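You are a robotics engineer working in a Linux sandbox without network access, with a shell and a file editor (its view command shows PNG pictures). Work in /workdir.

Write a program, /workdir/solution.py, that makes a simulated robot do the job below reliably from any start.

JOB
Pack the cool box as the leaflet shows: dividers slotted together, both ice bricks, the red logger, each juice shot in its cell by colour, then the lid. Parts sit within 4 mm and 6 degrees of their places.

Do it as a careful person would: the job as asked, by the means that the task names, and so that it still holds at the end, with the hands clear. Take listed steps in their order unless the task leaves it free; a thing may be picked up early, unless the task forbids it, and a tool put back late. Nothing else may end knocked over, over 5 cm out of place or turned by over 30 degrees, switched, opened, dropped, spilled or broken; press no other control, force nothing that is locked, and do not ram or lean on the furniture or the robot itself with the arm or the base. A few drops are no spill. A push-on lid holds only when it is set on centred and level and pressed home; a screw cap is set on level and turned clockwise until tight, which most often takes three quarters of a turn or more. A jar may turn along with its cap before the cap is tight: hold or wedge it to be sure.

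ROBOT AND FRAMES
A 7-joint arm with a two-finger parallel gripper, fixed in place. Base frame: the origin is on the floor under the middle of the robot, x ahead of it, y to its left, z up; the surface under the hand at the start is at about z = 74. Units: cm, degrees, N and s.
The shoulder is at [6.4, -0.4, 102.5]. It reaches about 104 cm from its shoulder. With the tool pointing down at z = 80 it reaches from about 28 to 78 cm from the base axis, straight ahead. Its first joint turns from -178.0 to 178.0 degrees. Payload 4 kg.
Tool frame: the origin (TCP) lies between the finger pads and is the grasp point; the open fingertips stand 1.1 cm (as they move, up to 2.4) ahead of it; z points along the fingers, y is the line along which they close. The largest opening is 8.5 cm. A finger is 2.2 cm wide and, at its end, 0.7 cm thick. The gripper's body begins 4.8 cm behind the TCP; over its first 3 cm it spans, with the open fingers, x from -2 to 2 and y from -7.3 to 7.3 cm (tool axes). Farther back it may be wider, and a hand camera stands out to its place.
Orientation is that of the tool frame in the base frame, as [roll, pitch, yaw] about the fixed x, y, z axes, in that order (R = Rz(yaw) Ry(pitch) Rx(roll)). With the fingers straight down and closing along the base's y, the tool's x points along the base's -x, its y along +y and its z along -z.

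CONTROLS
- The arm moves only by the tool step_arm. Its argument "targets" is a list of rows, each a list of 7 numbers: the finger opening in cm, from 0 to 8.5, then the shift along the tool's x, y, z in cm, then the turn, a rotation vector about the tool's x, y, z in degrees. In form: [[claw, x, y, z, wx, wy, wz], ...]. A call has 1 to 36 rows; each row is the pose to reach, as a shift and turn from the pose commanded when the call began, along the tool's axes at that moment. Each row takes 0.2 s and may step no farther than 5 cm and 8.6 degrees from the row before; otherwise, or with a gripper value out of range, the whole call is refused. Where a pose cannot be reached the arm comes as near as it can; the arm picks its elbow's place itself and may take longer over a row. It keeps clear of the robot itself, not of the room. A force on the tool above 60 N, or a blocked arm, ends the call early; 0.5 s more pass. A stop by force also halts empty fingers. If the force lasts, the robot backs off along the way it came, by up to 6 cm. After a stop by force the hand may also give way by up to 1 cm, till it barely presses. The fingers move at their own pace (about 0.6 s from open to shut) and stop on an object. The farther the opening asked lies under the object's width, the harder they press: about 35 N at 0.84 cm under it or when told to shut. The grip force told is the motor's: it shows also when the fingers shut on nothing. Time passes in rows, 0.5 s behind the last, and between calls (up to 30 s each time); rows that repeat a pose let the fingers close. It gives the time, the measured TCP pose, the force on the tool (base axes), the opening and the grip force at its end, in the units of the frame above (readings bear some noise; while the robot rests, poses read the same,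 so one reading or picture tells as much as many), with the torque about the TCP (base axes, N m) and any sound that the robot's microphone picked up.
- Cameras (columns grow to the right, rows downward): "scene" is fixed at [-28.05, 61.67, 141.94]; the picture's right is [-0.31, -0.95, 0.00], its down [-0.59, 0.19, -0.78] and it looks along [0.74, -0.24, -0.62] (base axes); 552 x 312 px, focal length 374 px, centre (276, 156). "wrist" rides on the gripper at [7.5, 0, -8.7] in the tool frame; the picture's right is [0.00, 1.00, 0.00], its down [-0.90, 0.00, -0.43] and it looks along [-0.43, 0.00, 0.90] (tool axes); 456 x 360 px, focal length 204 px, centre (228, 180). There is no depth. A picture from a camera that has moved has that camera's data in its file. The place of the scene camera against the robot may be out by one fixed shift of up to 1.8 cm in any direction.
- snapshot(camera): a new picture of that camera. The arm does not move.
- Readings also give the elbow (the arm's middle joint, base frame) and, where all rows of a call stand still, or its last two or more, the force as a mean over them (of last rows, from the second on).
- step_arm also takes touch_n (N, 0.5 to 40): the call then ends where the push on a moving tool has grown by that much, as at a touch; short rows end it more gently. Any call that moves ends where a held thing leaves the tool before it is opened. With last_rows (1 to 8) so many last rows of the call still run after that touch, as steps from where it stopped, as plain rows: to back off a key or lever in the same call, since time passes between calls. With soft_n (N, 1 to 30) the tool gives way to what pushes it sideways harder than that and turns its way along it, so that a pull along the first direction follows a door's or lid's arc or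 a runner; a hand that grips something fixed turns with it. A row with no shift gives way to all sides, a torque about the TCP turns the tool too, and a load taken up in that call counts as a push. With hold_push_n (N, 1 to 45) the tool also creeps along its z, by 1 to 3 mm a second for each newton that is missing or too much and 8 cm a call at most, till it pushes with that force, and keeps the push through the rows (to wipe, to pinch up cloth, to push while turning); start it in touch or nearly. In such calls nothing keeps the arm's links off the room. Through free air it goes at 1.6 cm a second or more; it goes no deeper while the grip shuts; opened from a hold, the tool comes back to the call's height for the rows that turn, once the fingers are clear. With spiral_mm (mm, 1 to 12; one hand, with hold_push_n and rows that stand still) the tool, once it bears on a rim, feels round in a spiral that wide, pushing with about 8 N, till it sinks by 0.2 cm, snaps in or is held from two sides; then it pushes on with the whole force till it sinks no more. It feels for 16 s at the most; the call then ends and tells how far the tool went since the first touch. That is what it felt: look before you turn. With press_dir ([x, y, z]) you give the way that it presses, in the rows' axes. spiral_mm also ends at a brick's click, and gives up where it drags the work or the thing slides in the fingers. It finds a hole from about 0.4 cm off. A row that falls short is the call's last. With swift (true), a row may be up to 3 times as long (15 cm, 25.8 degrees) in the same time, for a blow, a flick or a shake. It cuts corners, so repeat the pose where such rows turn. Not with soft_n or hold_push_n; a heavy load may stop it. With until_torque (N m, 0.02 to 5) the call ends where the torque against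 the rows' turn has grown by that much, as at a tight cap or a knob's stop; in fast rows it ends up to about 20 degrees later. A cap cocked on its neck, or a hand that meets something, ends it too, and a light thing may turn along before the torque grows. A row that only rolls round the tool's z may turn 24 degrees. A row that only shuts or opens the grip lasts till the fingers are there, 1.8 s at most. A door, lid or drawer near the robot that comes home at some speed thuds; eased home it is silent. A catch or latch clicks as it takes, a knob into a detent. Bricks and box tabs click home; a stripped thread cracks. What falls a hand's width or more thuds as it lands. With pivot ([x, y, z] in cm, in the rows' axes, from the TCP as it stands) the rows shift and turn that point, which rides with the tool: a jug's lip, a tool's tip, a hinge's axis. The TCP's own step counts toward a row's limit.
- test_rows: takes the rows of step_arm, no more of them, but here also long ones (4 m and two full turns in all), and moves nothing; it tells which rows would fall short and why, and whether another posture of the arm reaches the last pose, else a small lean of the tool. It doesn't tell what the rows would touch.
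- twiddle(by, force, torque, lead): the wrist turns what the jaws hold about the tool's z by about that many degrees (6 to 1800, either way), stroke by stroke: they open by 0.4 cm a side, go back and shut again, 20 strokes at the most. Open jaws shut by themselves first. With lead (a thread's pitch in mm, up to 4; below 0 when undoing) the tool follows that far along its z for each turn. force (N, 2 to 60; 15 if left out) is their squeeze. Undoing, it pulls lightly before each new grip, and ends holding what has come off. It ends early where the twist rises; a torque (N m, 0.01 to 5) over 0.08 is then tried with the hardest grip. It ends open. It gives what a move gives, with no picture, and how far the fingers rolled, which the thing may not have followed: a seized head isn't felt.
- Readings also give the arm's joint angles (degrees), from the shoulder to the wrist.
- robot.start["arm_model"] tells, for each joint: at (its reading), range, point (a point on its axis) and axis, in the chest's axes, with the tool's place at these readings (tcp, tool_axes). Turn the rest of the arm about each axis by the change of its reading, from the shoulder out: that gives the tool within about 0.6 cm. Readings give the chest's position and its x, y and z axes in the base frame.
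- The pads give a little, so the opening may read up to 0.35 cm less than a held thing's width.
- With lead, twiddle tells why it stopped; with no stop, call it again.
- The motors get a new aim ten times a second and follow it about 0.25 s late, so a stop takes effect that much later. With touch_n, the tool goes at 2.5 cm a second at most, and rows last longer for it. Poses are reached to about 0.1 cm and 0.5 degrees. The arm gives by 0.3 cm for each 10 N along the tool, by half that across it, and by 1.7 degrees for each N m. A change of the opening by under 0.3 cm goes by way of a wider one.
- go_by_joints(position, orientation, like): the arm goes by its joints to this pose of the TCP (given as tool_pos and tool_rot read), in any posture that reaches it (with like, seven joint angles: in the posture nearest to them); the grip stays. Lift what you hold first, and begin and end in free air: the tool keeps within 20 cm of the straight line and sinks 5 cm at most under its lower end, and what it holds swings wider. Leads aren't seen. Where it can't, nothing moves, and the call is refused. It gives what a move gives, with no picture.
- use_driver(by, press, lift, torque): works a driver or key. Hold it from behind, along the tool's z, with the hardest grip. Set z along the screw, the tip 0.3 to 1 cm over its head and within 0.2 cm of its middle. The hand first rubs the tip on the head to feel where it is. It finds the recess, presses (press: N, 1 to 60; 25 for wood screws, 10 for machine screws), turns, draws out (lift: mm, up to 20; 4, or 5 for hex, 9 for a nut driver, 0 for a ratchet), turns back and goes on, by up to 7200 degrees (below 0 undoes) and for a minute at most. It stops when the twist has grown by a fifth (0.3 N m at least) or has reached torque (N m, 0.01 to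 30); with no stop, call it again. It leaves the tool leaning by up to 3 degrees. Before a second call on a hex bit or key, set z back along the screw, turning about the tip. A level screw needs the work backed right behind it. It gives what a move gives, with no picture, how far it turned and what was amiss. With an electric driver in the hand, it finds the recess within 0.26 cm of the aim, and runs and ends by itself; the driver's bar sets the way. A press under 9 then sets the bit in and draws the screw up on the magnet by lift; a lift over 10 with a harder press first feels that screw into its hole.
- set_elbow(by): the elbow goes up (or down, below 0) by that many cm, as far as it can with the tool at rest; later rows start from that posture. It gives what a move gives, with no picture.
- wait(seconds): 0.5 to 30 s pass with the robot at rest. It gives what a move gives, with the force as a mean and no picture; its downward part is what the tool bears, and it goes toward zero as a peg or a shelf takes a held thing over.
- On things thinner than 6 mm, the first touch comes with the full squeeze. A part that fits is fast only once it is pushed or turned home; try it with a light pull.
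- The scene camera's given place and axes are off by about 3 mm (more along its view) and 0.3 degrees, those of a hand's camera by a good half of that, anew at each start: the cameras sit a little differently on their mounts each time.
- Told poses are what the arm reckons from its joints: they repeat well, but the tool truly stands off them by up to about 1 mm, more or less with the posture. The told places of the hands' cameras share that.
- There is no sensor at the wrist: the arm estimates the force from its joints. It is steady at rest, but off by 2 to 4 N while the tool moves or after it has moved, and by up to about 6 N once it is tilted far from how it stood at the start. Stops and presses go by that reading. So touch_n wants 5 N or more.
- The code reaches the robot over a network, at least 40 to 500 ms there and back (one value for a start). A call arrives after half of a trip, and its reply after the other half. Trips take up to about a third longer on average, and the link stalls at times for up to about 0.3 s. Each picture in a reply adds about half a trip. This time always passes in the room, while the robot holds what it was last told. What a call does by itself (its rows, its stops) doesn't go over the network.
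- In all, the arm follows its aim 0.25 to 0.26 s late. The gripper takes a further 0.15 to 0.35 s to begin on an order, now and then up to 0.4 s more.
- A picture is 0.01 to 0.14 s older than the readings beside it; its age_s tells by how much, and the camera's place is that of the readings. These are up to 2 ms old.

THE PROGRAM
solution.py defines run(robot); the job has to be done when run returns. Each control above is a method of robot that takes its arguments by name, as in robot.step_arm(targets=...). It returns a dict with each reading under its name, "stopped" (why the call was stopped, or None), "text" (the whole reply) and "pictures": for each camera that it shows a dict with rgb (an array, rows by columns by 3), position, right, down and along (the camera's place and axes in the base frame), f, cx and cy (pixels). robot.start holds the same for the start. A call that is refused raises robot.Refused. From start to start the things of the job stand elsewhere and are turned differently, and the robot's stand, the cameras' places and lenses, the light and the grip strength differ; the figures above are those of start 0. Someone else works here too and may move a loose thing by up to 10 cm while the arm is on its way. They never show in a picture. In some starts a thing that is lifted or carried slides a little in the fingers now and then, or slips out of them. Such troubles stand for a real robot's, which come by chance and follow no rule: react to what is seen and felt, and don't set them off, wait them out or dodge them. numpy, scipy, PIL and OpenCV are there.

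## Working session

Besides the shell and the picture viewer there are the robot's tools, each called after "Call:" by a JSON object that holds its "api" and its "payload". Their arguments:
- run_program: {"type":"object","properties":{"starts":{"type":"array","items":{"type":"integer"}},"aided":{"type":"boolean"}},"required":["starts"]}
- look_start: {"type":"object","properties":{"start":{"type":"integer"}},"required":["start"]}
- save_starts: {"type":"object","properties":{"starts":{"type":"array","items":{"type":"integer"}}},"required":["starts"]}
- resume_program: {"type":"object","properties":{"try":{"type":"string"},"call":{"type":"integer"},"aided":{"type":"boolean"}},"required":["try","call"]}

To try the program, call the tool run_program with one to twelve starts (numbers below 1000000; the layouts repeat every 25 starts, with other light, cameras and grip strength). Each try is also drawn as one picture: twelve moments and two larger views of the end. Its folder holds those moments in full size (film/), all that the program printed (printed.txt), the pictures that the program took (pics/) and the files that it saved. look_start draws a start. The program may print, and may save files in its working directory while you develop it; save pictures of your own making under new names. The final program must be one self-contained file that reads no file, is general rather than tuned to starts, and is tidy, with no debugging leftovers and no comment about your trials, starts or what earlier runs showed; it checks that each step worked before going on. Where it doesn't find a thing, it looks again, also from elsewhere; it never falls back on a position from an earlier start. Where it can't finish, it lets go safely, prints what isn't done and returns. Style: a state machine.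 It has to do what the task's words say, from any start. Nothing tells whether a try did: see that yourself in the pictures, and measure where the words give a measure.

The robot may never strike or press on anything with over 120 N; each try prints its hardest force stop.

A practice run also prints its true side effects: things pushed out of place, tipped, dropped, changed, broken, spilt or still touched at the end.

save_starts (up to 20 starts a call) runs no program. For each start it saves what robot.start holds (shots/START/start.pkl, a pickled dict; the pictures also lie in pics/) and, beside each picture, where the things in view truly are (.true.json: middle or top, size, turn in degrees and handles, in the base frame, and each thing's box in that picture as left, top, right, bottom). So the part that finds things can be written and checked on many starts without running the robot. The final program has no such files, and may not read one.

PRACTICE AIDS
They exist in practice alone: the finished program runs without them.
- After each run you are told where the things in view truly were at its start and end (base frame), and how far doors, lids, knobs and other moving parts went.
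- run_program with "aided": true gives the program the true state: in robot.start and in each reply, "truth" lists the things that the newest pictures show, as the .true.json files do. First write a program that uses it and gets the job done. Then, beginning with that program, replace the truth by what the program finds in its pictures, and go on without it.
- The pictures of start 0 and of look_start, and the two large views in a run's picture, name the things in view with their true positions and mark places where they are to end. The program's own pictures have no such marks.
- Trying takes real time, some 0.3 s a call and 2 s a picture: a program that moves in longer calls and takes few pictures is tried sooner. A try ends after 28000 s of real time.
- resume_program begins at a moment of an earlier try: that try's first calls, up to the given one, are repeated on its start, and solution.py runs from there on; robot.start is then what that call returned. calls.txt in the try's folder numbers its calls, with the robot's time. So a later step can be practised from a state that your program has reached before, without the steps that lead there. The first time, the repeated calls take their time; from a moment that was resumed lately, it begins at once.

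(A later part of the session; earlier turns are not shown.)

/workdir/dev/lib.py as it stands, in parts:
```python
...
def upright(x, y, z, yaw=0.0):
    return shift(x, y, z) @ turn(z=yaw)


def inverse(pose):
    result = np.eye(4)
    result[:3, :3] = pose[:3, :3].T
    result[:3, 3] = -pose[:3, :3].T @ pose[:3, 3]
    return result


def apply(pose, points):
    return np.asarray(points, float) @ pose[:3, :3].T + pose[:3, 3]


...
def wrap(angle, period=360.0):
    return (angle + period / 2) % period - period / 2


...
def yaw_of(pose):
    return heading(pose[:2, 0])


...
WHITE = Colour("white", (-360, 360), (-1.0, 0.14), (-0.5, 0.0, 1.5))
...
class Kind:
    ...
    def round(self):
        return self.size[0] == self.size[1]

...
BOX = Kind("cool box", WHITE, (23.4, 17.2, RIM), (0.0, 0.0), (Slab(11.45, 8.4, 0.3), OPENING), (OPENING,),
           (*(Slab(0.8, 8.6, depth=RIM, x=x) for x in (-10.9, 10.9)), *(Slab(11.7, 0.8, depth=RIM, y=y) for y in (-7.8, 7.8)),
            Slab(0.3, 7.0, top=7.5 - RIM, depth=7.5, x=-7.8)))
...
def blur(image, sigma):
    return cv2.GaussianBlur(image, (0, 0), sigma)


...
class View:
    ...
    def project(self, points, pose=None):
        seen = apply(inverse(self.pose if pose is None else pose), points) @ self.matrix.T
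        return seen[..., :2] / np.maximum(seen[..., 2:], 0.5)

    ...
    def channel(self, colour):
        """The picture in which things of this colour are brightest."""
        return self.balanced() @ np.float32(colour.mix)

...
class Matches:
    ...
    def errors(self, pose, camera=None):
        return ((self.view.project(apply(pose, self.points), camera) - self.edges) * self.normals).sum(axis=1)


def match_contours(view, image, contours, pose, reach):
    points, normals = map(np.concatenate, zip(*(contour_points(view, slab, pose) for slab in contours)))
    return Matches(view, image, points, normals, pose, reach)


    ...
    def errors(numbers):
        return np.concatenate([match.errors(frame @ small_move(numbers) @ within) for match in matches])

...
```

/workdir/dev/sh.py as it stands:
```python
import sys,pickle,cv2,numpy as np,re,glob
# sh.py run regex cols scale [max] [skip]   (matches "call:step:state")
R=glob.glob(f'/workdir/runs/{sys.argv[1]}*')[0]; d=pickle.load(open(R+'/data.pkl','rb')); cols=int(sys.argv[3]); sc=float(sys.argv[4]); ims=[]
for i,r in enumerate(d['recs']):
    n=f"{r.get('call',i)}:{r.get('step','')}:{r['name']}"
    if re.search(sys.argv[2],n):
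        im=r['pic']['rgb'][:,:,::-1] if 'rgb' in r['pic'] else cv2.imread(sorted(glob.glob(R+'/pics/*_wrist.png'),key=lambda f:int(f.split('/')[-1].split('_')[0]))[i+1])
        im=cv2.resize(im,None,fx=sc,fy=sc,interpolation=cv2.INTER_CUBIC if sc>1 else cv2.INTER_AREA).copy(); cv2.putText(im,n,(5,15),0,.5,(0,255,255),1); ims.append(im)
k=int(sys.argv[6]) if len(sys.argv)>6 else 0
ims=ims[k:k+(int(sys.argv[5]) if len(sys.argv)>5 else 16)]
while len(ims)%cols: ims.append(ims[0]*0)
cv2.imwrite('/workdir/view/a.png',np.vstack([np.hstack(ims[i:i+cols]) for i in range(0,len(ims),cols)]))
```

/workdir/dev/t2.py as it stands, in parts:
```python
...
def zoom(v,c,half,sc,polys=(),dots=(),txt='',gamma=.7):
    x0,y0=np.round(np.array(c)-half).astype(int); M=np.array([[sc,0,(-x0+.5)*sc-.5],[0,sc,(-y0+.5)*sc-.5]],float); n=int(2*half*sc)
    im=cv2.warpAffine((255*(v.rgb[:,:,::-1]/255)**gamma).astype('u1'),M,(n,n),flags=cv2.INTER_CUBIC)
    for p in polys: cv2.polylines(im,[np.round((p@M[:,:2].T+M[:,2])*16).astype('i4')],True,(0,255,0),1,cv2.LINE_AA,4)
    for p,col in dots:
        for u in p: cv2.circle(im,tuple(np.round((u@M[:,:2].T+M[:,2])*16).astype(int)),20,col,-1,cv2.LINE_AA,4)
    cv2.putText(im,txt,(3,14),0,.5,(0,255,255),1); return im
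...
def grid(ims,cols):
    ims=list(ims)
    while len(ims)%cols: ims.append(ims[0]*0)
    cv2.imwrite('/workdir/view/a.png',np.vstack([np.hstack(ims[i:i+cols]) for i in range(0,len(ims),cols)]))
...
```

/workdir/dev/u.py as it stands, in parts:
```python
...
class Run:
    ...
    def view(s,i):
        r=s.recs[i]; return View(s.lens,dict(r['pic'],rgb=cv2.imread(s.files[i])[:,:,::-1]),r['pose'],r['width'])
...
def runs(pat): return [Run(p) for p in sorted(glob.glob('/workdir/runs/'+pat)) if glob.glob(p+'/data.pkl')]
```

```bash
cd /workdir/runs; for s in 12 13 5; do echo == $s; sed -n '/^CHOOSE 15/,$p' 019_start$s/log.txt | cut -c1-170 | head -42; done
```

```text
== 12
CHOOSE 15 lid call 356 t 732.9
LOCATE 15 lid call 356 t 732.9
      search lid 0.76[36.61 59.51]
AIM 15 lid call 358 t 737.1
      fit lid 0.99 d[ 0.06 -0.06  0.04][-0.    0.   -0.26] err[ 0.05 -0.07  0.09] yaw0.4 tilt0.0/0
      fit lid 0.98 d[-0.01 -0.02  0.  ][-0.    0.   -0.01] err[ 0.04 -0.09  0.09] yaw0.4 tilt0.0/0
PICK 15 lid call 361 t 746.8
    width 2.41 tilt 10 roll 92 lean 0.1
CARRY 15 lid call 365 t 756.7
ALIGN 15 lid call 366 t 762.4
      fit lid 1.00 d[-0.06 -0.01  0.06][ 0.11  0.15 -0.19] err[-0.08  0.01  0.07] yaw0.0 tilt0.7/1
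      fit lid 1.00 d[-0.06 -0.01  0.06][ 0.11  0.15 -0.19] err[-0.08  0.01  0.07] yaw0.0 tilt0.7/1
    slide [ 0.07 -0.1   0.08] 0.5
    held err[-0.08  0.01  0.07] yaw0.0 tilt0.7/1 w 2.41
INSERT 15 lid call 367 t 762.4
    call 370 stopped in row 5: the force on the tool changed by as much as was asked; the commanded pos [-1.1  1.3  2.3] 2.41 
    left 0.83 [-1.4 -0.7  0.9] lean 0.1
ALIGN 15 lid call 371 t 768.7
      fit lid 1.00 d[ 0.02 -0.    0.01][-0.04  0.1   0.09] err[-0.02  0.07  0.08] yaw0.1 tilt0.1/0
      fit lid 1.00 d[ 0.02 -0.    0.01][-0.04  0.1   0.09] err[-0.02  0.07  0.08] yaw0.1 tilt0.1/0
    slide [-0.05 -0.06 -0.  ] -0.2
    held err[-0.02  0.07  0.08] yaw0.1 tilt0.1/0 w 2.41
INSERT 15 lid call 372 t 768.7
    call 375 stopped in row 5: the force on the tool changed by as much as was asked; the commanded pos [-0.2 -1.   0.4] 2.41 
    left 0.83 [ 0.4 -0.6 -0.4] lean 0.2
ALIGN 15 lid call 376 t 775.0
      fit lid 1.00 d[ 0.04  0.02 -0.02][ 0.05 -0.1   0.04] err[-0.04  0.05  0.07] yaw0.1 tilt0.1/0
      fit lid 1.00 d[ 0.04  0.02 -0.02][ 0.05 -0.1   0.04] err[-0.04  0.05  0.07] yaw0.1 tilt0.1/0
    slide [ 0.06  0.05 -0.01] -0.1
    held err[-0.03  0.04  0.07] yaw0.1 tilt0.1/0 w 2.41
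INSERT 15 lid call 377 t 775.0
    call 380 stopped in row 5: the force on the tool changed by as much as was asked; the commanded pos [-1.2 -0.1  1.5] 2.41 
    left 0.83 [-1.2 -2.3 -0.4] lean 0.1
ALIGN 15 lid call 381 t 781.5
      fit lid 1.00 d[-0.04 -0.01  0.03][0.03 0.01 0.02] err[-0.08 -0.    0.03] yaw0.2 tilt0.2/0
      fit lid 1.00 d[-0.04 -0.01  0.03][0.04 0.01 0.02] err[-0.08 -0.01  0.03] yaw0.2 tilt0.2/0
    slide [0.   0.04 0.07] -0.1
    held err[-0.07 -0.    0.03] yaw0.2 tilt0.2/0 w 2.41
INSERT 15 lid call 382 t 781.5
    call 385 stopped in row 5: the force on the tool changed by as much as was asked; the commanded pos [-1.  -0.4 -0.8] 2.41 
    left 0.84 [-0.5 -0.3  0.6] lean 0.2
ALIGN 15 lid call 386 t 787.8
== 13
CHOOSE 15 lid call 353 t 683.5
LOCATE 15 lid call 353 t 683.5
      search lid 0.84[37.33 72.9 ]
AIM 15 lid call 355 t 687.4
      fit lid 0.99 d[-0.03  0.02  0.  ][ 0.   -0.    0.26] err[-0.    0.02  0.05] yaw-0.6 tilt0.0/0
      fit lid 1.00 d[ 0.02 -0.01  0.  ][ 0.    0.   -0.05] err[0.01 0.01 0.05] yaw-0.6 tilt0.0/0
PICK 15 lid call 358 t 697.0
    width 2.49 tilt 31 roll -86 lean 4.9
CARRY 15 lid call 362 t 706.0
ALIGN 15 lid call 363 t 710.9
      fit lid 0.89 d[ 0.04 -0.03  0.02][-2.88 -0.21 -0.85] err[-0.06 -0.08 -0.02] yaw0.1 tilt2.9/3
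      fit lid 1.00 d[ 0.07 -0.01  0.02][-3.08 -0.08 -0.95] err[-0.03 -0.06 -0.03] yaw0.0 tilt3.1/3
    slide [0.1  0.11 0.09] -1.9
    held err[-0.06 -0.08 -0.02] yaw0.1 tilt2.9/3 w 2.43
INSERT 15 lid call 364 t 710.9
    left 0.41 [ 0.3 -2.3  7.7] lean 0.9
RELEASE 15 lid call 367 t 715.7
    call 368  [-2.3 -5.1 23.3] 2.43 
CHECK 15 lid call 370 t 721.8
      search lid 0.44[54.11 52.22]
      search lid 0.50[53.99 52.22]
      search lid 0.27[53.63 51.86]
      search lid 0.18[53.75 51.02]
      search lid 0.08[54.23 52.7 ]
      search lid 0.06[53.15 52.22]
      fit lid 0.64 d[ 0.    0.03 -0.34][ 0.   -0.    0.26] err[ 0.21 -0.06  0.06] yaw0.3 tilt0.0/2
    placed err[-0.52 -0.13 -0.4 ] yaw0.0 tilt0.0/2
RETRY 15 lid call 374 t 725.6
SURVEY 15 lid call 374 t 725.6
      search cool box 0.26[53.15 50.3 ]
      search cool box 0.24[53.15 50.3 ]
    extra 389 {'out of reach, approached as far as the arm can': "row 17 (row 17: the arm would meet the robot's body; short by 4.2 cm and 8.0 degrees)"}
      search cool box 0.24[53.15 50.3 ]
FINISH 15 lid call 390 t 760.8
notes 3:slid[ 0.1 -0.1 -0.2]3 4:slid[-0.1 -0. -0.4]-0 final n14 pos(0.31, 0, 12) ang(0.08, 1, 2) 15:slid[0.1 0.1 0.1]-2 15:CHECK>RETRY@374 15:SURVEY>FINISH@390 | t 765.2 
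== 5
CHOOSE 15 lid call 353 t 754.9
LOCATE 15 lid call 353 t 754.9
      search lid 0.82[39.43 69.7 ]
AIM 15 lid call 355 t 758.8
      fit lid 0.99 d[-0.03  0.05  0.01][ 0.   -0.   -0.28] err[ 0.02 -0.    0.06] yaw-0.1 tilt0.0/0
      fit lid 0.97 d[-0.01  0.    0.  ][ 0.   -0.    0.01] err[ 0.01 -0.    0.06] yaw-0.1 tilt0.0/0
PICK 15 lid call 358 t 767.4
    width 4.44 tilt 10 roll -16 lean 0.2
LOCATE 15 lid call 363 t 779.6
      search lid 0.88[37.57 76.41]
      search lid 0.82[37.57 76.41]
AIM 15 lid call 369 t 791.3
      fit lid 1.00 d[-0.02 -0.04 -0.  ][-0.   -0.    0.49] err[ 0.07 -0.    0.05] yaw-0.3 tilt0.0/0
      fit lid 1.00 d[ 0.   -0.01  0.  ][-0.   -0.   -0.01] err[ 0.07 -0.02  0.05] yaw-0.3 tilt0.0/0
PICK 15 lid call 372 t 800.0
    width 2.41 tilt 20 roll -20 lean 0.0
CARRY 15 lid call 376 t 810.1
ALIGN 15 lid call 377 t 815.4
      fit lid 1.00 d[-0.05 -0.06  0.03][-0.03 -0.2  -0.02] err[ 0.02 -0.04  0.03] yaw0.2 tilt0.2/0
      fit lid 1.00 d[-0.05 -0.06  0.03][-0.02 -0.2  -0.02] err[ 0.02 -0.04  0.03] yaw0.2 tilt0.2/0
    slide [-0.    0.08  0.05] 0.0
    held err[ 0.02 -0.04  0.03] yaw0.2 tilt0.2/0 w 2.41
INSERT 15 lid call 378 t 815.4
    left 0.05 [0.4 1.9 3.4] lean 0.2
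RELEASE 15 lid call 381 t 821.1
    call 382  [-3.4 -2.5 24.1] 2.41 
CHECK 15 lid call 384 t 827.5
      search lid 0.63[48.7  43.11]
      search lid 0.30[48.58 42.87]
      search lid 0.24[48.58 42.39]
      search lid 0.13[48.82 42.51]
      search lid 0.12[49.42 43.35]
      search lid 0.06[48.46 42.87]
      fit lid 0.99 d[0.04 0.01 0.04][-0.  -0.  -0.3] err[ 0.09 -0.07  0.04] yaw0.1 tilt0.0/0
    placed err[0.08 0.06 0.  ] yaw0.0 tilt0.0/0
CHOOSE 16  call 389 t 833.4
FINISH 16  call 389 t 833.4
notes 11:slid[ 0.1 0. -0.3]-0 final n14 pos(0.26, 0, 8) ang(0.09, 1, 1) 15:PICK>LOCATE@363 15:moved7 | t 839.3 calls 390 real 721
```

```bash
cd /workdir/dev; python3 sh.py 019_start12 ':15:|:14:check' 3 1 6; cp ../view/a.png ../view/b.png; python3 sh.py 019_start13 ':15:|:14:check' 3 1 7; grep -h "final\|placed" ../runs/019_start12/log.txt | tail -18; grep -h "final\|placed" ../runs/019_start13/log.txt | tail -18
```

```text
    placed err[0.04 0.22 0.05] yaw0.0 tilt0.0/0
    placed err[0.01 0.22 0.05] yaw0.0 tilt0.0/0
    final 0 [-0.03 -0.   -0.  ] 0 0
    final 1 [-0.03 -0.   -0.  ] 0 0
    final 2 [ 0.01  0.   -0.  ] 0 0
    final 3 [-0.06 -0.   -0.  ] 0 0
    final 4 [-0.03  0.06  0.  ] 0 0
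    final 5 [0.04 0.01 0.  ] 0 0
    final 6 [-0.09 -0.   -0.  ] 0 0
    final 7 [ 0.07 -0.13 -0.05] 0 0
    final 8 [ 0.1  -0.2  -0.05] 0 0
    final 9 [ 0.06  0.15 -0.05] 0 0
    final 11 [-0.14 -0.08 -0.05] 0 0
    final 12 [-0.04 -0.22 -0.05] 0 0
    final 13 [-0.01 -0.22 -0.05] 0 0
    final 14 [-0.12  0.27 -0.05] 0 0
    placed err[ 0.12 -0.27  0.05] yaw0.0 tilt0.0/0
notes 13:moved2 final n14 pos(0.3, 0, 14) ang(0.03, 0, 0) 15:catch0.8 15:catch0.8 15:catch0.8 15:catch0.8 15:catch0.8 15:catch0.9 15:catch0.6 15:catch0.8 15:catch0.8 15:catch0.8 15:catch0.8 15:catch0.7 15:catch0.5 15:catch0.8 15:INSERT>RETRY@436 | t 853.0 calls 437 real 764
    placed err[-0.03  0.02  0.05] yaw0.0 tilt0.0/0
    final 0 [ 0.06 -0.   -0.  ] 0 0
    final 1 [ 0.06 -0.   -0.  ] 0 0
    final 2 [ 0.07 -0.05 -0.  ] 1 0
    final 3 [ 0.05  0.05 -0.  ] -1 0
    final 4 [0.21 0.04 0.  ] 0 0
    final 5 [0.15 0.14 0.  ] 0 0
    final 6 [ 0.08 -0.   -0.  ] 0 0
    final 7 [ 0.21 -0.01 -0.05] 0 0
    final 8 [ 0.09  0.02 -0.05] 0 0
    final 9 [ 0.04  0.06 -0.05] 0 0
    final 11 [ 0.09  0.07 -0.05] 0 0
    final 12 [ 0.12 -0.28 -0.05] 0 0
    final 13 [ 0.03 -0.02 -0.05] 0 0
    final 14 [ 0.11 -0.09 -0.05] 0 0
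    placed err[-0.11  0.09  0.05] yaw0.0 tilt0.0/0
    placed err[-0.52 -0.13 -0.4 ] yaw0.0 tilt0.0/2
notes 3:slid[ 0.1 -0.1 -0.2]3 4:slid[-0.1 -0. -0.4]-0 final n14 pos(0.31, 0, 12) ang(0.08, 1, 2) 15:slid[0.1 0.1 0.1]-2 15:CHECK>RETRY@374 15:SURVEY>FINISH@390 | t 765.2 calls 391 real 690
```

View /workdir/view/b.png

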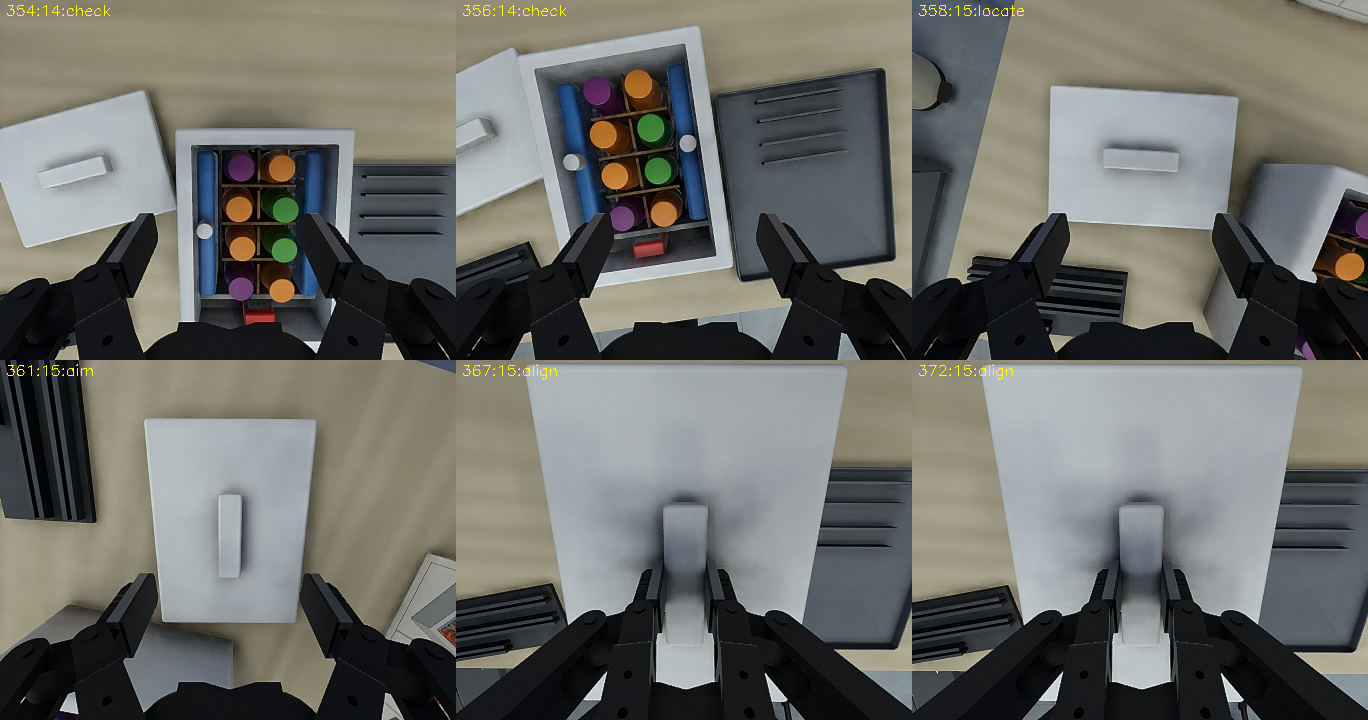

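View /workdir/view/a.png

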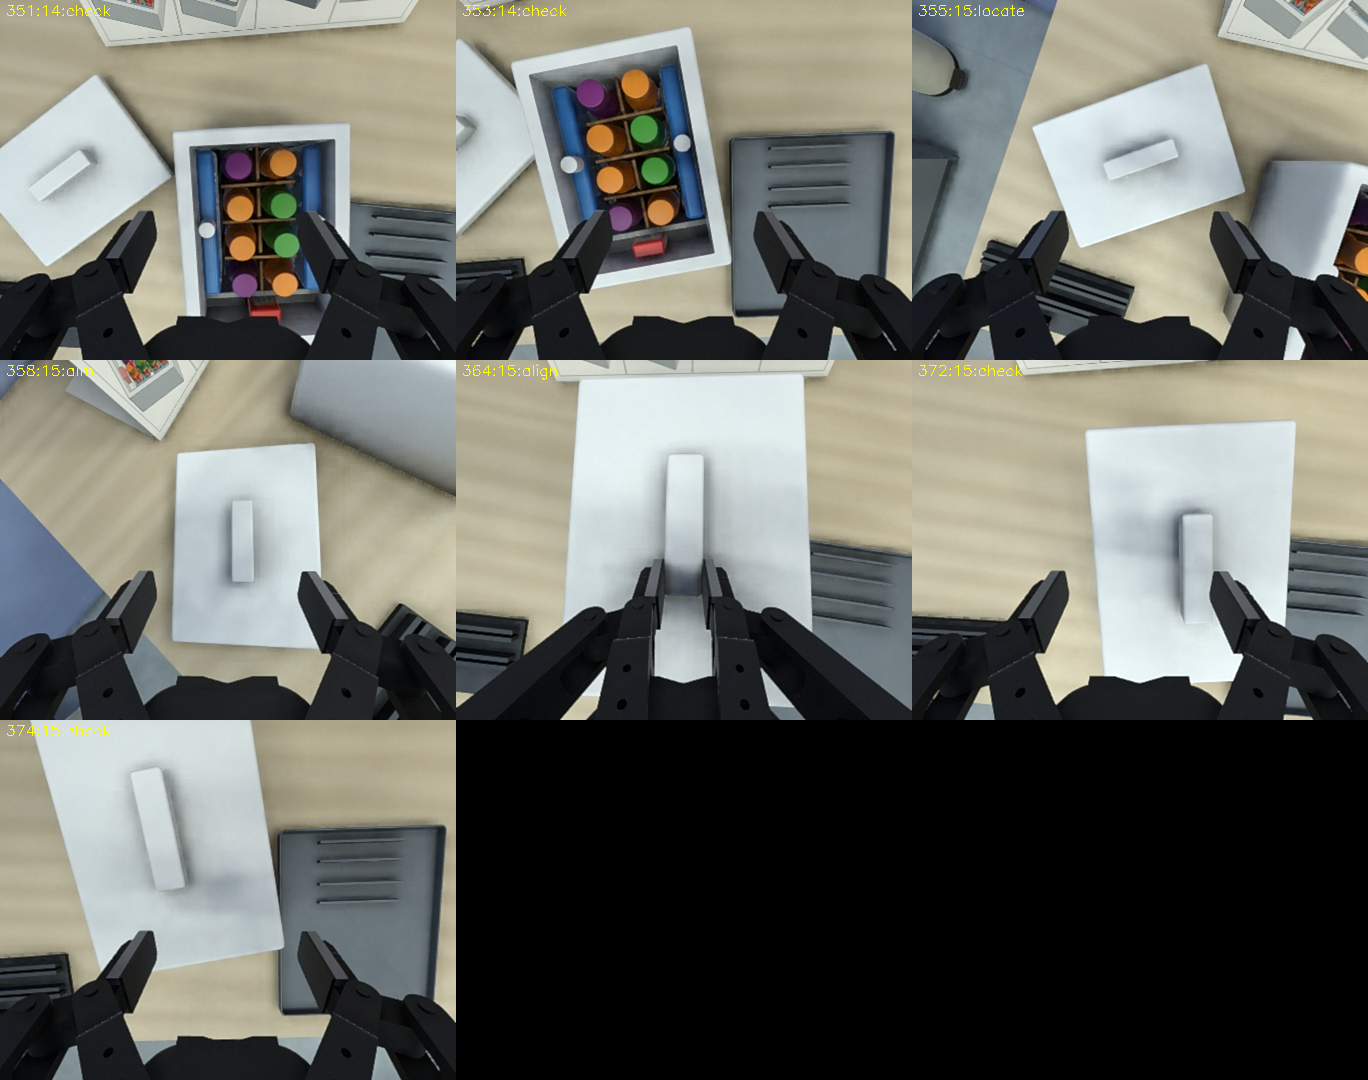

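```bash
cd /workdir/dev; cat > u6.py <<'E'
from u import *
for R in runs(sys.argv[1]):
    B=None
    for i,r in enumerate(R.recs):
        for u in r['truth']:
            if 'cool box' in u['name']: B=u
        if r['step']==15 and r['name'] in('align',) or (r['step']==15 and r['name']=='check' and R.recs[i-1]['name']=='check'):
            L=[u for u in r['truth'] if 'lid' in u['name']][0]
            Bp=upright(*B['centre'],B['yaw'])
            print(R.name,r['call'],r['name'],'lid-box',apply(inverse(Bp),L['centre']),'yaw',wrap(L['yaw']-B['yaw'],180),'tilt',L['tilt'],'| boxest',apply(inverse(Bp),r['box'][:3,3])[:2],round(wrap(yaw_of(r['box'])-B['yaw'],180),1), 'inview',B in r['truth'],L['size'])
E
python3 u6.py '019*'; python3 u6.py '017*' | grep -v start12
```

```text
019_start0 383 align lid-box [-0.18 -0.08 10.1 ] yaw 1.0 tilt 2 | boxest [0.2  0.06] -0.5 inview True [23.4, 17.2, 4.3]
019_start0 395 check lid-box [ 0.04 -0.09  7.1 ] yaw 0.0 tilt 0 | boxest [0.2  0.06] -0.5 inview True [23.4, 17.2, 4.3]
019_start12 367 align lid-box [ 0.57  0.42 10.1 ] yaw 0.0 tilt 1 | boxest [0.55 0.47] 0.0 inview True [23.4, 17.2, 4.3]
019_start12 372 align lid-box [ 0.57  0.42 10.  ] yaw 0.0 tilt 0 | boxest [0.55 0.47] 0.0 inview True [23.4, 17.2, 4.3]
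019_start12 377 align lid-box [ 0.57  0.42 10.  ] yaw 0.0 tilt 0 | boxest [0.55 0.47] 0.0 inview True [23.4, 17.2, 4.3]
019_start12 382 align lid-box [ 0.78  0.49 10.  ] yaw 0.0 tilt 0 | boxest [0.55 0.47] 0.0 inview True [23.4, 17.2, 4.3]
019_start12 387 align lid-box [ 0.57  0.71 10.  ] yaw 0.0 tilt 0 | boxest [0.55 0.47] 0.0 inview True [23.4, 17.2, 4.3]
019_start12 392 align lid-box [ 0.57  0.42 10.  ] yaw 2.0 tilt 0 | boxest [0.55 0.47] 0.0 inview True [23.4, 17.2, 4.3]
019_start12 397 align lid-box [ 0.35  0.49 10.  ] yaw 0.0 tilt 0 | boxest [0.55 0.47] 0.0 inview True [23.4, 17.2, 4.3]
019_start12 402 align lid-box [ 0.64  0.21 10.  ] yaw 0.0 tilt 1 | boxest [0.55 0.47] 0.0 inview True [23.4, 17.2, 4.3]
019_start12 407 align lid-box [ 0.64  0.49 10.  ] yaw -1.0 tilt 0 | boxest [0.55 0.47] 0.0 inview True [23.4, 17.2, 4.3]
019_start12 412 align lid-box [ 1.06  0.49 10.  ] yaw 0.0 tilt 0 | boxest [0.55 0.47] 0.0 inview True [23.4, 17.2, 4.3]
019_start12 417 align lid-box [ 0.57  0.85 10.1 ] yaw 0.0 tilt 0 | boxest [0.55 0.47] 0.0 inview True [23.4, 17.2, 4.3]
019_start12 422 align lid-box [ 0.57  0.42 10.1 ] yaw 3.0 tilt 0 | boxest [0.55 0.47] 0.0 inview True [23.4, 17.2, 4.3]
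019_start12 427 align lid-box [ 0.14  0.42 10.1 ] yaw 0.0 tilt 1 | boxest [0.55 0.47] 0.0 inview True [23.4, 17.2, 4.3]
019_start12 432 align lid-box [ 0.57 -0.   10.1 ] yaw 0.0 tilt 2 | boxest [0.55 0.47] 0.0 inview True [23.4, 17.2, 4.3]
019_start13 364 align lid-box [ 0.7  -0.11 10.1 ] yaw -1.0 tilt 3 | boxest [0.43 0.01] -0.2 inview True [23.4, 17.2, 4.3]
019_start13 374 check lid-box [0.52 0.13 7.5 ] yaw 0.0 tilt 2 | boxest [0.29 0.03] -0.2 inview True [23.4, 17.2, 4.3]
019_start2 369 align lid-box [ 0.14 -0.01 10.2 ] yaw 0.0 tilt 0 | boxest [-0.    0.03] 0.2 inview True [23.4, 17.2, 4.3]
019_start2 380 check lid-box [-0.14  0.01  7.1 ] yaw 0.0 tilt 0 | boxest [-0.14  0.04] 0.2 inview True [23.4, 17.2, 4.3]
019_start3 358 align lid-box [ 0.09 -0.21 10.  ] yaw -1.0 tilt 4 | boxest [ 0.07 -0.06] 0.2 inview True [23.4, 17.2, 4.3]
019_start3 369 check lid-box [-0.14 -0.01  7.1 ] yaw 0.0 tilt 0 | boxest [-0.07 -0.07] 0.2 inview True [23.4, 17.2, 4.3]
019_start5 378 align lid-box [-0.14  0.01 10.1 ] yaw 0.0 tilt 0 | boxest [0.01 0.  ] 0.1 inview True [23.4, 17.2, 4.3]
019_start5 389 check lid-box [-0.08 -0.06  7.1 ] yaw 0.0 tilt 0 | boxest [ 0.07 -0.07] 0.1 inview True [23.4, 17.2, 4.3]
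019_start6 372 align lid-box [ 0.   0.  10.1] yaw 0.0 tilt 0 | boxest [-0.03  0.02] 0.0 inview True [23.4, 17.2, 4.3]
019_start6 383 check lid-box [0.  0.  7.1] yaw 0.0 tilt 0 | boxest [-0.03  0.02] 0.0 inview True [23.4, 17.2, 4.3]
017_start10 369 align lid-box [ 0.06  0.08 10.1 ] yaw 2.0 tilt 3 | boxest [-0.05 -0.03] 0.3 inview True [23.4, 17.2, 4.3]
017_start10 380 check lid-box [0.  0.  7.1] yaw 0.0 tilt 0 | boxest [-0.05 -0.03] 0.3 inview True [23.4, 17.2, 4.3]
017_start14 408 align lid-box [ 0.28 -0.   10.  ] yaw 1.0 tilt 4 | boxest [ 0.1  -0.06] 0.5 inview True [23.4, 17.2, 4.3]
017_start14 413 align lid-box [ 0.21 -0.22 10.  ] yaw 0.0 tilt 0 | boxest [ 0.1  -0.06] 0.5 inview True [23.4, 17.2, 4.3]
017_start14 424 check lid-box [-0.   -0.14  7.1 ] yaw 0.0 tilt 0 | boxest [-0.04 -0.06] 0.5 inview True [23.4, 17.2, 4.3]
017_start4 359 align lid-box [ 0.06 -0.08 10.  ] yaw 0.0 tilt 0 | boxest [ 0.03 -0.03] -0.1 inview True [23.4, 17.2, 4.3]
017_start4 370 check lid-box [ 0.06 -0.08  7.1 ] yaw 0.0 tilt 0 | boxest [-0.03  0.05] -0.1 inview True [23.4, 17.2, 4.3]
```

```bash
cd /workdir/runs; for s in 12 13 0; do echo == $s; grep -h "fit cool box" 019_start$s/log.txt | tail -14 | cut -c1-150; done; cd ../dev; cat > u7.py <<'E'
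from u import *
for R in runs(sys.argv[1]):
    last=None
    for i,r in enumerate(R.recs):
        for u in r['truth']:
            if 'cool box' in u['name'] and (u['centre'],u['yaw'])!=last:
                if last and (np.linalg.norm(np.subtract(u['centre'],last[0]))>0.15): print(R.name,r['call'],r['step'],r['name'],last,'->',u['centre'],u['yaw'])
                last=(u['centre'],u['yaw'])
E
python3 u7.py '019*'
```

```text
== 12
      fit cool box 1.00 d[-0.02 -0.02 -0.  ][-0.    0.   -0.09] err[ 0.06  0.01 -0.  ] yaw-0.2 tilt0.0/0
      fit cool box 1.00 d[ 0.03  0.03 -0.  ][0.   0.   0.06] err[ 0.09  0.04 -0.  ] yaw-0.1 tilt0.0/0
      fit cool box 1.00 d[-0.01 -0.03 -0.  ][-0.   -0.   -0.06] err[ 0.08  0.01 -0.  ] yaw-0.2 tilt0.0/0
      fit cool box 0.98 d[-0.01  0.   -0.  ][-0.    0.    0.04] err[ 0.07  0.02 -0.  ] yaw-0.2 tilt0.0/0
      fit cool box 0.99 d[ 0.05  0.07 -0.  ][-0.   -0.   -0.27] err[ 0.12  0.09 -0.  ] yaw-0.4 tilt0.0/0
      fit cool box 0.99 d[-0.04 -0.05 -0.  ][0.   0.   0.27] err[ 0.08  0.04 -0.  ] yaw-0.2 tilt0.0/0
      fit cool box 1.00 d[ 0.07 -0.04 -0.  ][-0.    0.   -0.02] err[ 0.16  0.01 -0.  ] yaw-0.2 tilt0.0/0
      fit cool box 1.00 d[-0.08 -0.03 -0.  ][-0.   -0.    0.25] err[ 0.    0.05 -0.  ] yaw0.1 tilt0.0/0
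      fit cool box 1.00 d[-0.02 -0.04  0.  ][ 0.   -0.    0.02] err[-0.02  0.01 -0.  ] yaw0.1 tilt0.0/0
      fit cool box 1.00 d[ 0.04  0.05 -0.  ][ 0.   -0.   -0.04] err[ 0.02  0.06 -0.  ] yaw0.1 tilt0.0/0
      fit cool box 1.00 d[-0.03 -0.07  0.  ][ 0.   -0.    0.04] err[-0. -0. -0.] yaw0.1 tilt0.0/0
      fit cool box 0.75 d[0.03 0.06 0.  ][ 0.   -0.   -0.15] err[ 0.03  0.06 -0.  ] yaw-0.1 tilt0.0/0
      fit cool box 0.68 d[ 0.19  0.13 -0.  ][-0.    0.    0.07] err[ 0.22  0.18 -0.  ] yaw0.0 tilt0.0/0
      fit cool box 0.67 d[ 0.32  0.27 -0.  ][-0.   -0.    0.04] err[ 0.52  0.44 -0.  ] yaw0.0 tilt0.0/0
== 13
      fit cool box 0.98 d[-0.06 -0.05 -0.  ][-0.    0.   -0.07] err[-0.01 -0.07 -0.  ] yaw-0.2 tilt0.0/0
      fit cool box 0.96 d[ 0.03  0.04 -0.  ][-0.    0.    0.15] err[ 0.02 -0.03 -0.  ] yaw-0.1 tilt0.0/0
      fit cool box 1.00 d[-0.01  0.04 -0.  ][ 0.   -0.   -0.21] err[ 0.01  0.01 -0.  ] yaw-0.3 tilt0.0/0
      fit cool box 0.92 d[-0.01 -0.03 -0.  ][0.   0.   0.16] err[-0.01 -0.03 -0.  ] yaw-0.1 tilt0.0/0
      fit cool box 1.00 d[ 0.03  0.04 -0.  ][ 0.    0.   -0.13] err[ 0.03  0.01 -0.  ] yaw-0.2 tilt0.0/0
      fit cool box 0.94 d[-0.04 -0.04 -0.  ][-0.   0.   0.1] err[-0.01 -0.03 -0.  ] yaw-0.1 tilt0.0/0
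      fit cool box 0.99 d[ 0.13 -0.04 -0.  ][-0.    0.    0.07] err[ 0.12 -0.06 -0.  ] yaw-0.1 tilt0.0/0
      fit cool box 0.96 d[-0.1   0.01 -0.  ][-0.    0.   -0.05] err[ 0.02 -0.05 -0.  ] yaw-0.1 tilt0.0/0
      fit cool box 0.97 d[-0.03  0.01 -0.  ][-0.  0. -0.] err[-0.01 -0.04 -0.  ] yaw-0.1 tilt0.0/0
      fit cool box 0.92 d[ 0.01 -0.01 -0.  ][-0.   0.   0.1] err[ 0.   -0.05 -0.  ] yaw-0.0 tilt0.0/0
      fit cool box 0.99 d[ 0.    0.01 -0.  ][-0. -0.  0.] err[ 0.   -0.04 -0.  ] yaw-0.0 tilt0.0/0
      fit cool box 0.97 d[ 0.   -0.01 -0.  ][-0.    0.   -0.08] err[ 0.01 -0.05 -0.  ] yaw-0.1 tilt0.0/0
      fit cool box 0.99 d[ 0.13  0.02 -0.  ][-0.    0.    0.08] err[ 0.14 -0.03 -0.  ] yaw-0.1 tilt0.0/0
      fit cool box 0.91 d[ 0.21 -0.02 -0.  ][-0.    0.   -0.06] err[ 0.42  0.01 -0.  ] yaw-0.2 tilt0.0/0
== 0
      fit cool box 0.76 d[-0.01 -0.   -0.  ][ 0.   -0.   -0.19] err[ 0.17  0.11 -0.  ] yaw0.0 tilt0.0/0
      fit cool box 0.93 d[-0.14  0.   -0.  ][0.   0.   0.08] err[ 0.02  0.11 -0.  ] yaw0.1 tilt0.0/0
      fit cool box 0.59 d[ 0.16  0.07 -0.  ][ 0.   -0.    0.15] err[ 0.14  0.05 -0.  ] yaw0.3 tilt0.0/0
      fit cool box 0.60 d[-0.07 -0.03 -0.  ][ 0.   -0.   -0.66] err[ 0.14  0.05 -0.  ] yaw0.3 tilt0.0/0
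      fit cool box 0.71 d[-0.1  -0.09 -0.  ][-0.    0.    0.09] err[ 0.03 -0.05 -0.  ] yaw0.4 tilt0.0/0
      fit cool box 0.70 d[ 0.06 -0.03 -0.  ][-0.   -0.    0.26] err[ 0.14  0.05 -0.  ] yaw-0.4 tilt0.0/0
      fit cool box 0.81 d[-0.03 -0.   -0.  ][0.   0.   0.03] err[ 0.12  0.05 -0.  ] yaw-0.3 tilt0.0/0
      fit cool box 0.63 d[ 0.05  0.   -0.  ][-0.   -0.   -0.09] err[ 0.17  0.05 -0.  ] yaw-0.4 tilt0.0/0
      fit cool box 0.64 d[ 0.05  0.01 -0.  ][ 0.   -0.    0.11] err[ 0.22  0.06 -0.  ] yaw-0.3 tilt0.0/0
      fit cool box 0.56 d[-0.04 -0.   -0.  ][ 0.   -0.   -0.11] err[ 0.18  0.05 -0.  ] yaw-0.4 tilt0.0/0
      fit cool box 0.56 d[-0.04 -0.   -0.  ][ 0.   -0.   -0.66] err[ 0.18  0.05 -0.  ] yaw-0.4 tilt0.0/0
      fit cool box 0.92 d[-0.12 -0.04 -0.  ][-0.    0.   -0.03] err[ 0.06  0.01 -0.  ] yaw-0.5 tilt0.0/0
      fit cool box 0.49 d[ 0.13  0.05 -0.  ][-0.   -0.   -0.02] err[ 0.2   0.06 -0.  ] yaw-0.5 tilt0.0/0
      fit cool box 0.48 d[ 0.13  0.05 -0.  ][-0.   -0.   -0.66] err[ 0.19  0.06 -0.  ] yaw-0.5 tilt0.0/0
019_start0 60 1 check ([47.2, 41.9, 79.7], -114.0) -> [47.4, 41.8, 79.7] -114.0
019_start1 57 0 align ([38.8, 47.9, 79.7], -128.0) -> [38.9, 48.1, 79.7] -128.0
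019_start1 91 0 align ([39.2, 48.5, 79.7], -128.0) -> [39.3, 48.8, 79.7] -128.0
019_start1 98 0 align ([39.3, 48.8, 79.7], -128.0) -> [39.5, 48.9, 79.7] -128.0
019_start2 91 2 check ([51.5, 51.5, 79.7], 48.0) -> [51.8, 51.6, 79.7] 48.0
019_start3 38 0 check ([51.0, 49.6, 79.7], 40.0) -> [51.2, 49.7, 79.7] 40.0
```

```bash
cd /workdir/dev; sed -n 1,40p t2.py | grep -n -A14 "^def zoom\|^def hull\|^def grid" | head -50; sed -n '/^CHOOSE 13/,/^CHOOSE 15/p' ../runs/019_start12/log.txt | cut -c1-160 | grep -v "search.*juice\|search.*ju " 
```

```text
3:def zoom(v,c,half,sc,polys=(),dots=(),txt='',gamma=.7):
4-    x0,y0=np.round(np.array(c)-half).astype(int); M=np.array([[sc,0,(-x0+.5)*sc-.5],[0,sc,(-y0+.5)*sc-.5]],float); n=int(2*half*sc)
5-    im=cv2.warpAffine((255*(v.rgb[:,:,::-1]/255)**gamma).astype('u1'),M,(n,n),flags=cv2.INTER_CUBIC)
6-    for p in polys: cv2.polylines(im,[np.round((p@M[:,:2].T+M[:,2])*16).astype('i4')],True,(0,255,0),1,cv2.LINE_AA,4)
7-    for p,col in dots:
8-        for u in p: cv2.circle(im,tuple(np.round((u@M[:,:2].T+M[:,2])*16).astype(int)),20,col,-1,cv2.LINE_AA,4)
9-    cv2.putText(im,txt,(3,14),0,.5,(0,255,255),1); return im
10:def hull(v,P): u=v.project(P).astype('f'); return cv2.convexHull(u)[:,0]
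11:def grid(ims,cols):
12-    ims=list(ims)
13-    while len(ims)%cols: ims.append(ims[0]*0)
14-    cv2.imwrite('/workdir/view/a.png',np.vstack([np.hstack(ims[i:i+cols]) for i in range(0,len(ims),cols)]))
15-if __name__=='__main__':
16-    s,d=load('../runs/011_start7/data.pkl'); L=lens_of(s); ims=[]
17-    for i,half,sc in((27,130,1.8),(28,130,1.8),(37,58.5,4),(38,58.5,4),(47,58.5,4),(48,58.5,4),(77,130,1.8),(46,58.5,4)):
18-        r=d['recs'][i]; v=View(L,r['pic'],r['pose'],r['width']); k=K[r['name'].split('_')[0]]; O=r['O'] if 'hover' not in r['name'] else r['pose']@inverse(r['G'])
19-        ims.append(zoom(v,v.project(apply(O,[0,0,-2])),half,sc,[hull(v,apply(O,slab_corners(x))) for x in k.solids],txt=r['name']))
20-    for i in(6,8,28,38):
21-        r=d['recs'][i]; v=View(L,r['pic'],r['pose'],r['width'])
22-        ims.append(zoom(v,[117,243],117,2,[hull(v,apply(v.tool,x)) for x in hand_solids(v.opening)],txt=r['name'],gamma=.5))
23-    grid(ims,4)
CHOOSE 13 green juice shot call 312 t 645.2
LOCATE 13 green juice shot call 312 t 645.2
      search green jui 0.84[48.61 19.04]
AIM 13 green juice shot call 314 t 648.4
      fit green jui 0.94 d[ 0.02 -0.06  0.2 ][-0.   -0.    0.23] err[-0.02 -0.02  0.05] yaw0.0 tilt0.0/0
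      fit green jui 0.98 d[ 0.    0.01 -0.  ][ 0. -0.  0.] err[-0.02 -0.01  0.05] yaw0.0 tilt0.0/0
PICK 13 green juice shot call 317 t 652.3
    width 2.75 tilt 10 roll 24 lean 0.3
CARRY 13 green juice shot call 321 t 661.5
ALIGN 13 green juice shot call 322 t 666.9
      fit green jui 0.71 d[-0.01  0.07 -0.26][ 0.89 -0.14 -0.  ] err[ 0.01  0.19 -0.31] yaw0.0 tilt0.9/0
      fit green jui 0.72 d[-0.01  0.1  -0.31][ 1.12 -0.47 -0.  ] err[ 0.03  0.23 -0.36] yaw0.0 tilt1.2/0
      fit cool box 1.00 d[-0.03 -0.07  0.  ][ 0.   -0.    0.04] err[-0. -0. -0.] yaw0.1 tilt0.0/0
    slide [ 0.08 -0.03  0.1 ] -0.3
    held err[ 0.01  0.19 -0.31] yaw0.0 tilt0.9/0 w 2.75
INSERT 13 green juice shot call 323 t 666.9
    left -0.02 [-1.   1.   0.4] lean 0.0
RELEASE 13 green juice shot call 327 t 678.9
CHECK 13 green juice shot call 329 t 681.8
      fit cool box 0.75 d[0.03 0.06 0.  ][ 0.   -0.   -0.15] err[ 0.03  0.06 -0.  ] yaw-0.1 tilt0.0/0
      search green jui 0.89[52.72 38.28]
      search green jui 0.74[52.72 38.28]
      search green jui 0.52[52.6  38.76]
      search green jui 0.31[52.36 39.24]
      search green jui
      search green jui
      fit green jui 0.77 d[0.02 0.04 0.11][-0.    0.    1.85] err[-0.06  0.03  0.16] yaw0.0 tilt0.0/0
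    placed err[0.01 0.22 0.05] yaw0.0 tilt0.0/0
CHOOSE 14 orange juice shot call 334 t 689.3
LOCATE 14 orange juice shot call 334 t 689.3
AIM 14 orange juice shot call 336 t 693.4
      fit orange ju 0.96 d[ 0.1   0.08 -0.07][ 0.    0.   -6.99] err[0.01 0.01 0.18] yaw0.0 tilt0.0/0
      fit orange ju 0.96 d[ 0.01  0.   -0.  ][ 0.  0. -0.] err[0.02 0.01 0.18] yaw0.0 tilt0.0/0
PICK 14 orange juice shot call 339 t 697.0
    width 2.72 tilt 10 roll -10 lean 0.0
CARRY 14 orange juice shot call 343 t 706.5
ALIGN 14 orange juice shot call 344 t 712.0
      fit orange ju 0.95 d[ 0.05 -0.01 -0.04][ 0.   -0.56 -0.  ] err[0.12 0.06 0.07] yaw0.0 tilt0.7/0
      fit orange ju 0.93 d[ 0.05 -0.01 -0.03][-0.04 -0.78 -0.  ] err[0.13 0.05 0.08] yaw0.0 tilt0.9/0
      fit cool box 0.68 d[ 0.19  0.13 -0.  ][-0.    0.    0.07] err[ 0.22  0.18 -0.  ] yaw0.0 tilt0.0/0
    slide [-0.02 -0.06  0.07] -0.1
    held err[0.12 0.06 0.07] yaw0.0 tilt0.7/0 w 2.72
INSERT 14 orange juice shot call 345 t 712.0
    call 349 stopped in row 22: the force on the tool changed by as much as was asked; the commanded po [-1.7 -1.1  1.6] 2.72 
    left 0.12 [-1.7 -1.1  1.6] lean 0.1
RELEASE 14 orange juice shot call 349 t 724.2
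CHECK 14 orange juice shot call 351 t 727.3
      fit cool box 0.67 d[ 0.32  0.27 -0.  ][-0.   -0.    0.04] err[ 0.52  0.44 -0.  ] yaw0.0 tilt0.0/0
      fit orange ju 0.70 d[ 0.06  0.   -0.02][ 0.   -0.    0.24] err[-0.01  0.05  0.03] yaw0.0 tilt0.0/0
    final 0 [-0.03 -0.   -0.  ] 0 0
    final 1 [-0.03 -0.   -0.  ] 0 0
    final 2 [ 0.01  0.   -0.  ] 0 0
    final 3 [-0.06 -0.   -0.  ] 0 0
    final 4 [-0.03  0.06  0.  ] 0 0
    final 5 [0.04 0.01 0.  ] 0 0
    final 6 [-0.09 -0.   -0.  ] 0 0
    final 7 [ 0.07 -0.13 -0.05] 0 0
    final 8 [ 0.1  -0.2  -0.05] 0 0
    final 9 [ 0.06  0.15 -0.05] 0 0
    final 11 [-0.14 -0.08 -0.05] 0 0
    final 12 [-0.04 -0.22 -0.05] 0 0
    final 13 [-0.01 -0.22 -0.05] 0 0
    final 14 [-0.12  0.27 -0.05] 0 0
    placed err[ 0.12 -0.27  0.05] yaw0.0 tilt0.0/0
CHOOSE 15 lid call 356 t 732.9
```

```bash
cd /workdir/dev; cat > u8.py <<'E'
from u import *
def show(R,calls,half=125,sc=2.6):
    ims=[]
    for i,r in enumerate(R.recs):
        if r['call'] in calls:
            v=R.view(i); B=[u for u in r['truth'] if 'cool box' in u['name']][0]
            P=upright(*B['centre'][:2],85.4,yaw_of(r['box'])+wrap(B['yaw']-yaw_of(r['box']),180))
            img=blur(v.channel(WHITE),.6); m=match_contours(v,img,BOX.contours,P,7.0); e=m.errors(P)
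            ims.append(zoom(v,v.project(P[:3,3]),half,sc,[],[(m.edges[abs(e)<.8],(0,255,0)),(m.edges[abs(e)>=.8],(0,0,255))],txt=f"{R.name} {r['call']}",gamma=1.5))
    return ims
ims=show(runs('019_start12')[0],(354,356))+show(runs('019_start13')[0],(351,353))
grid(ims,2)
E
python3 u8.py
```

```text
(no output)
```

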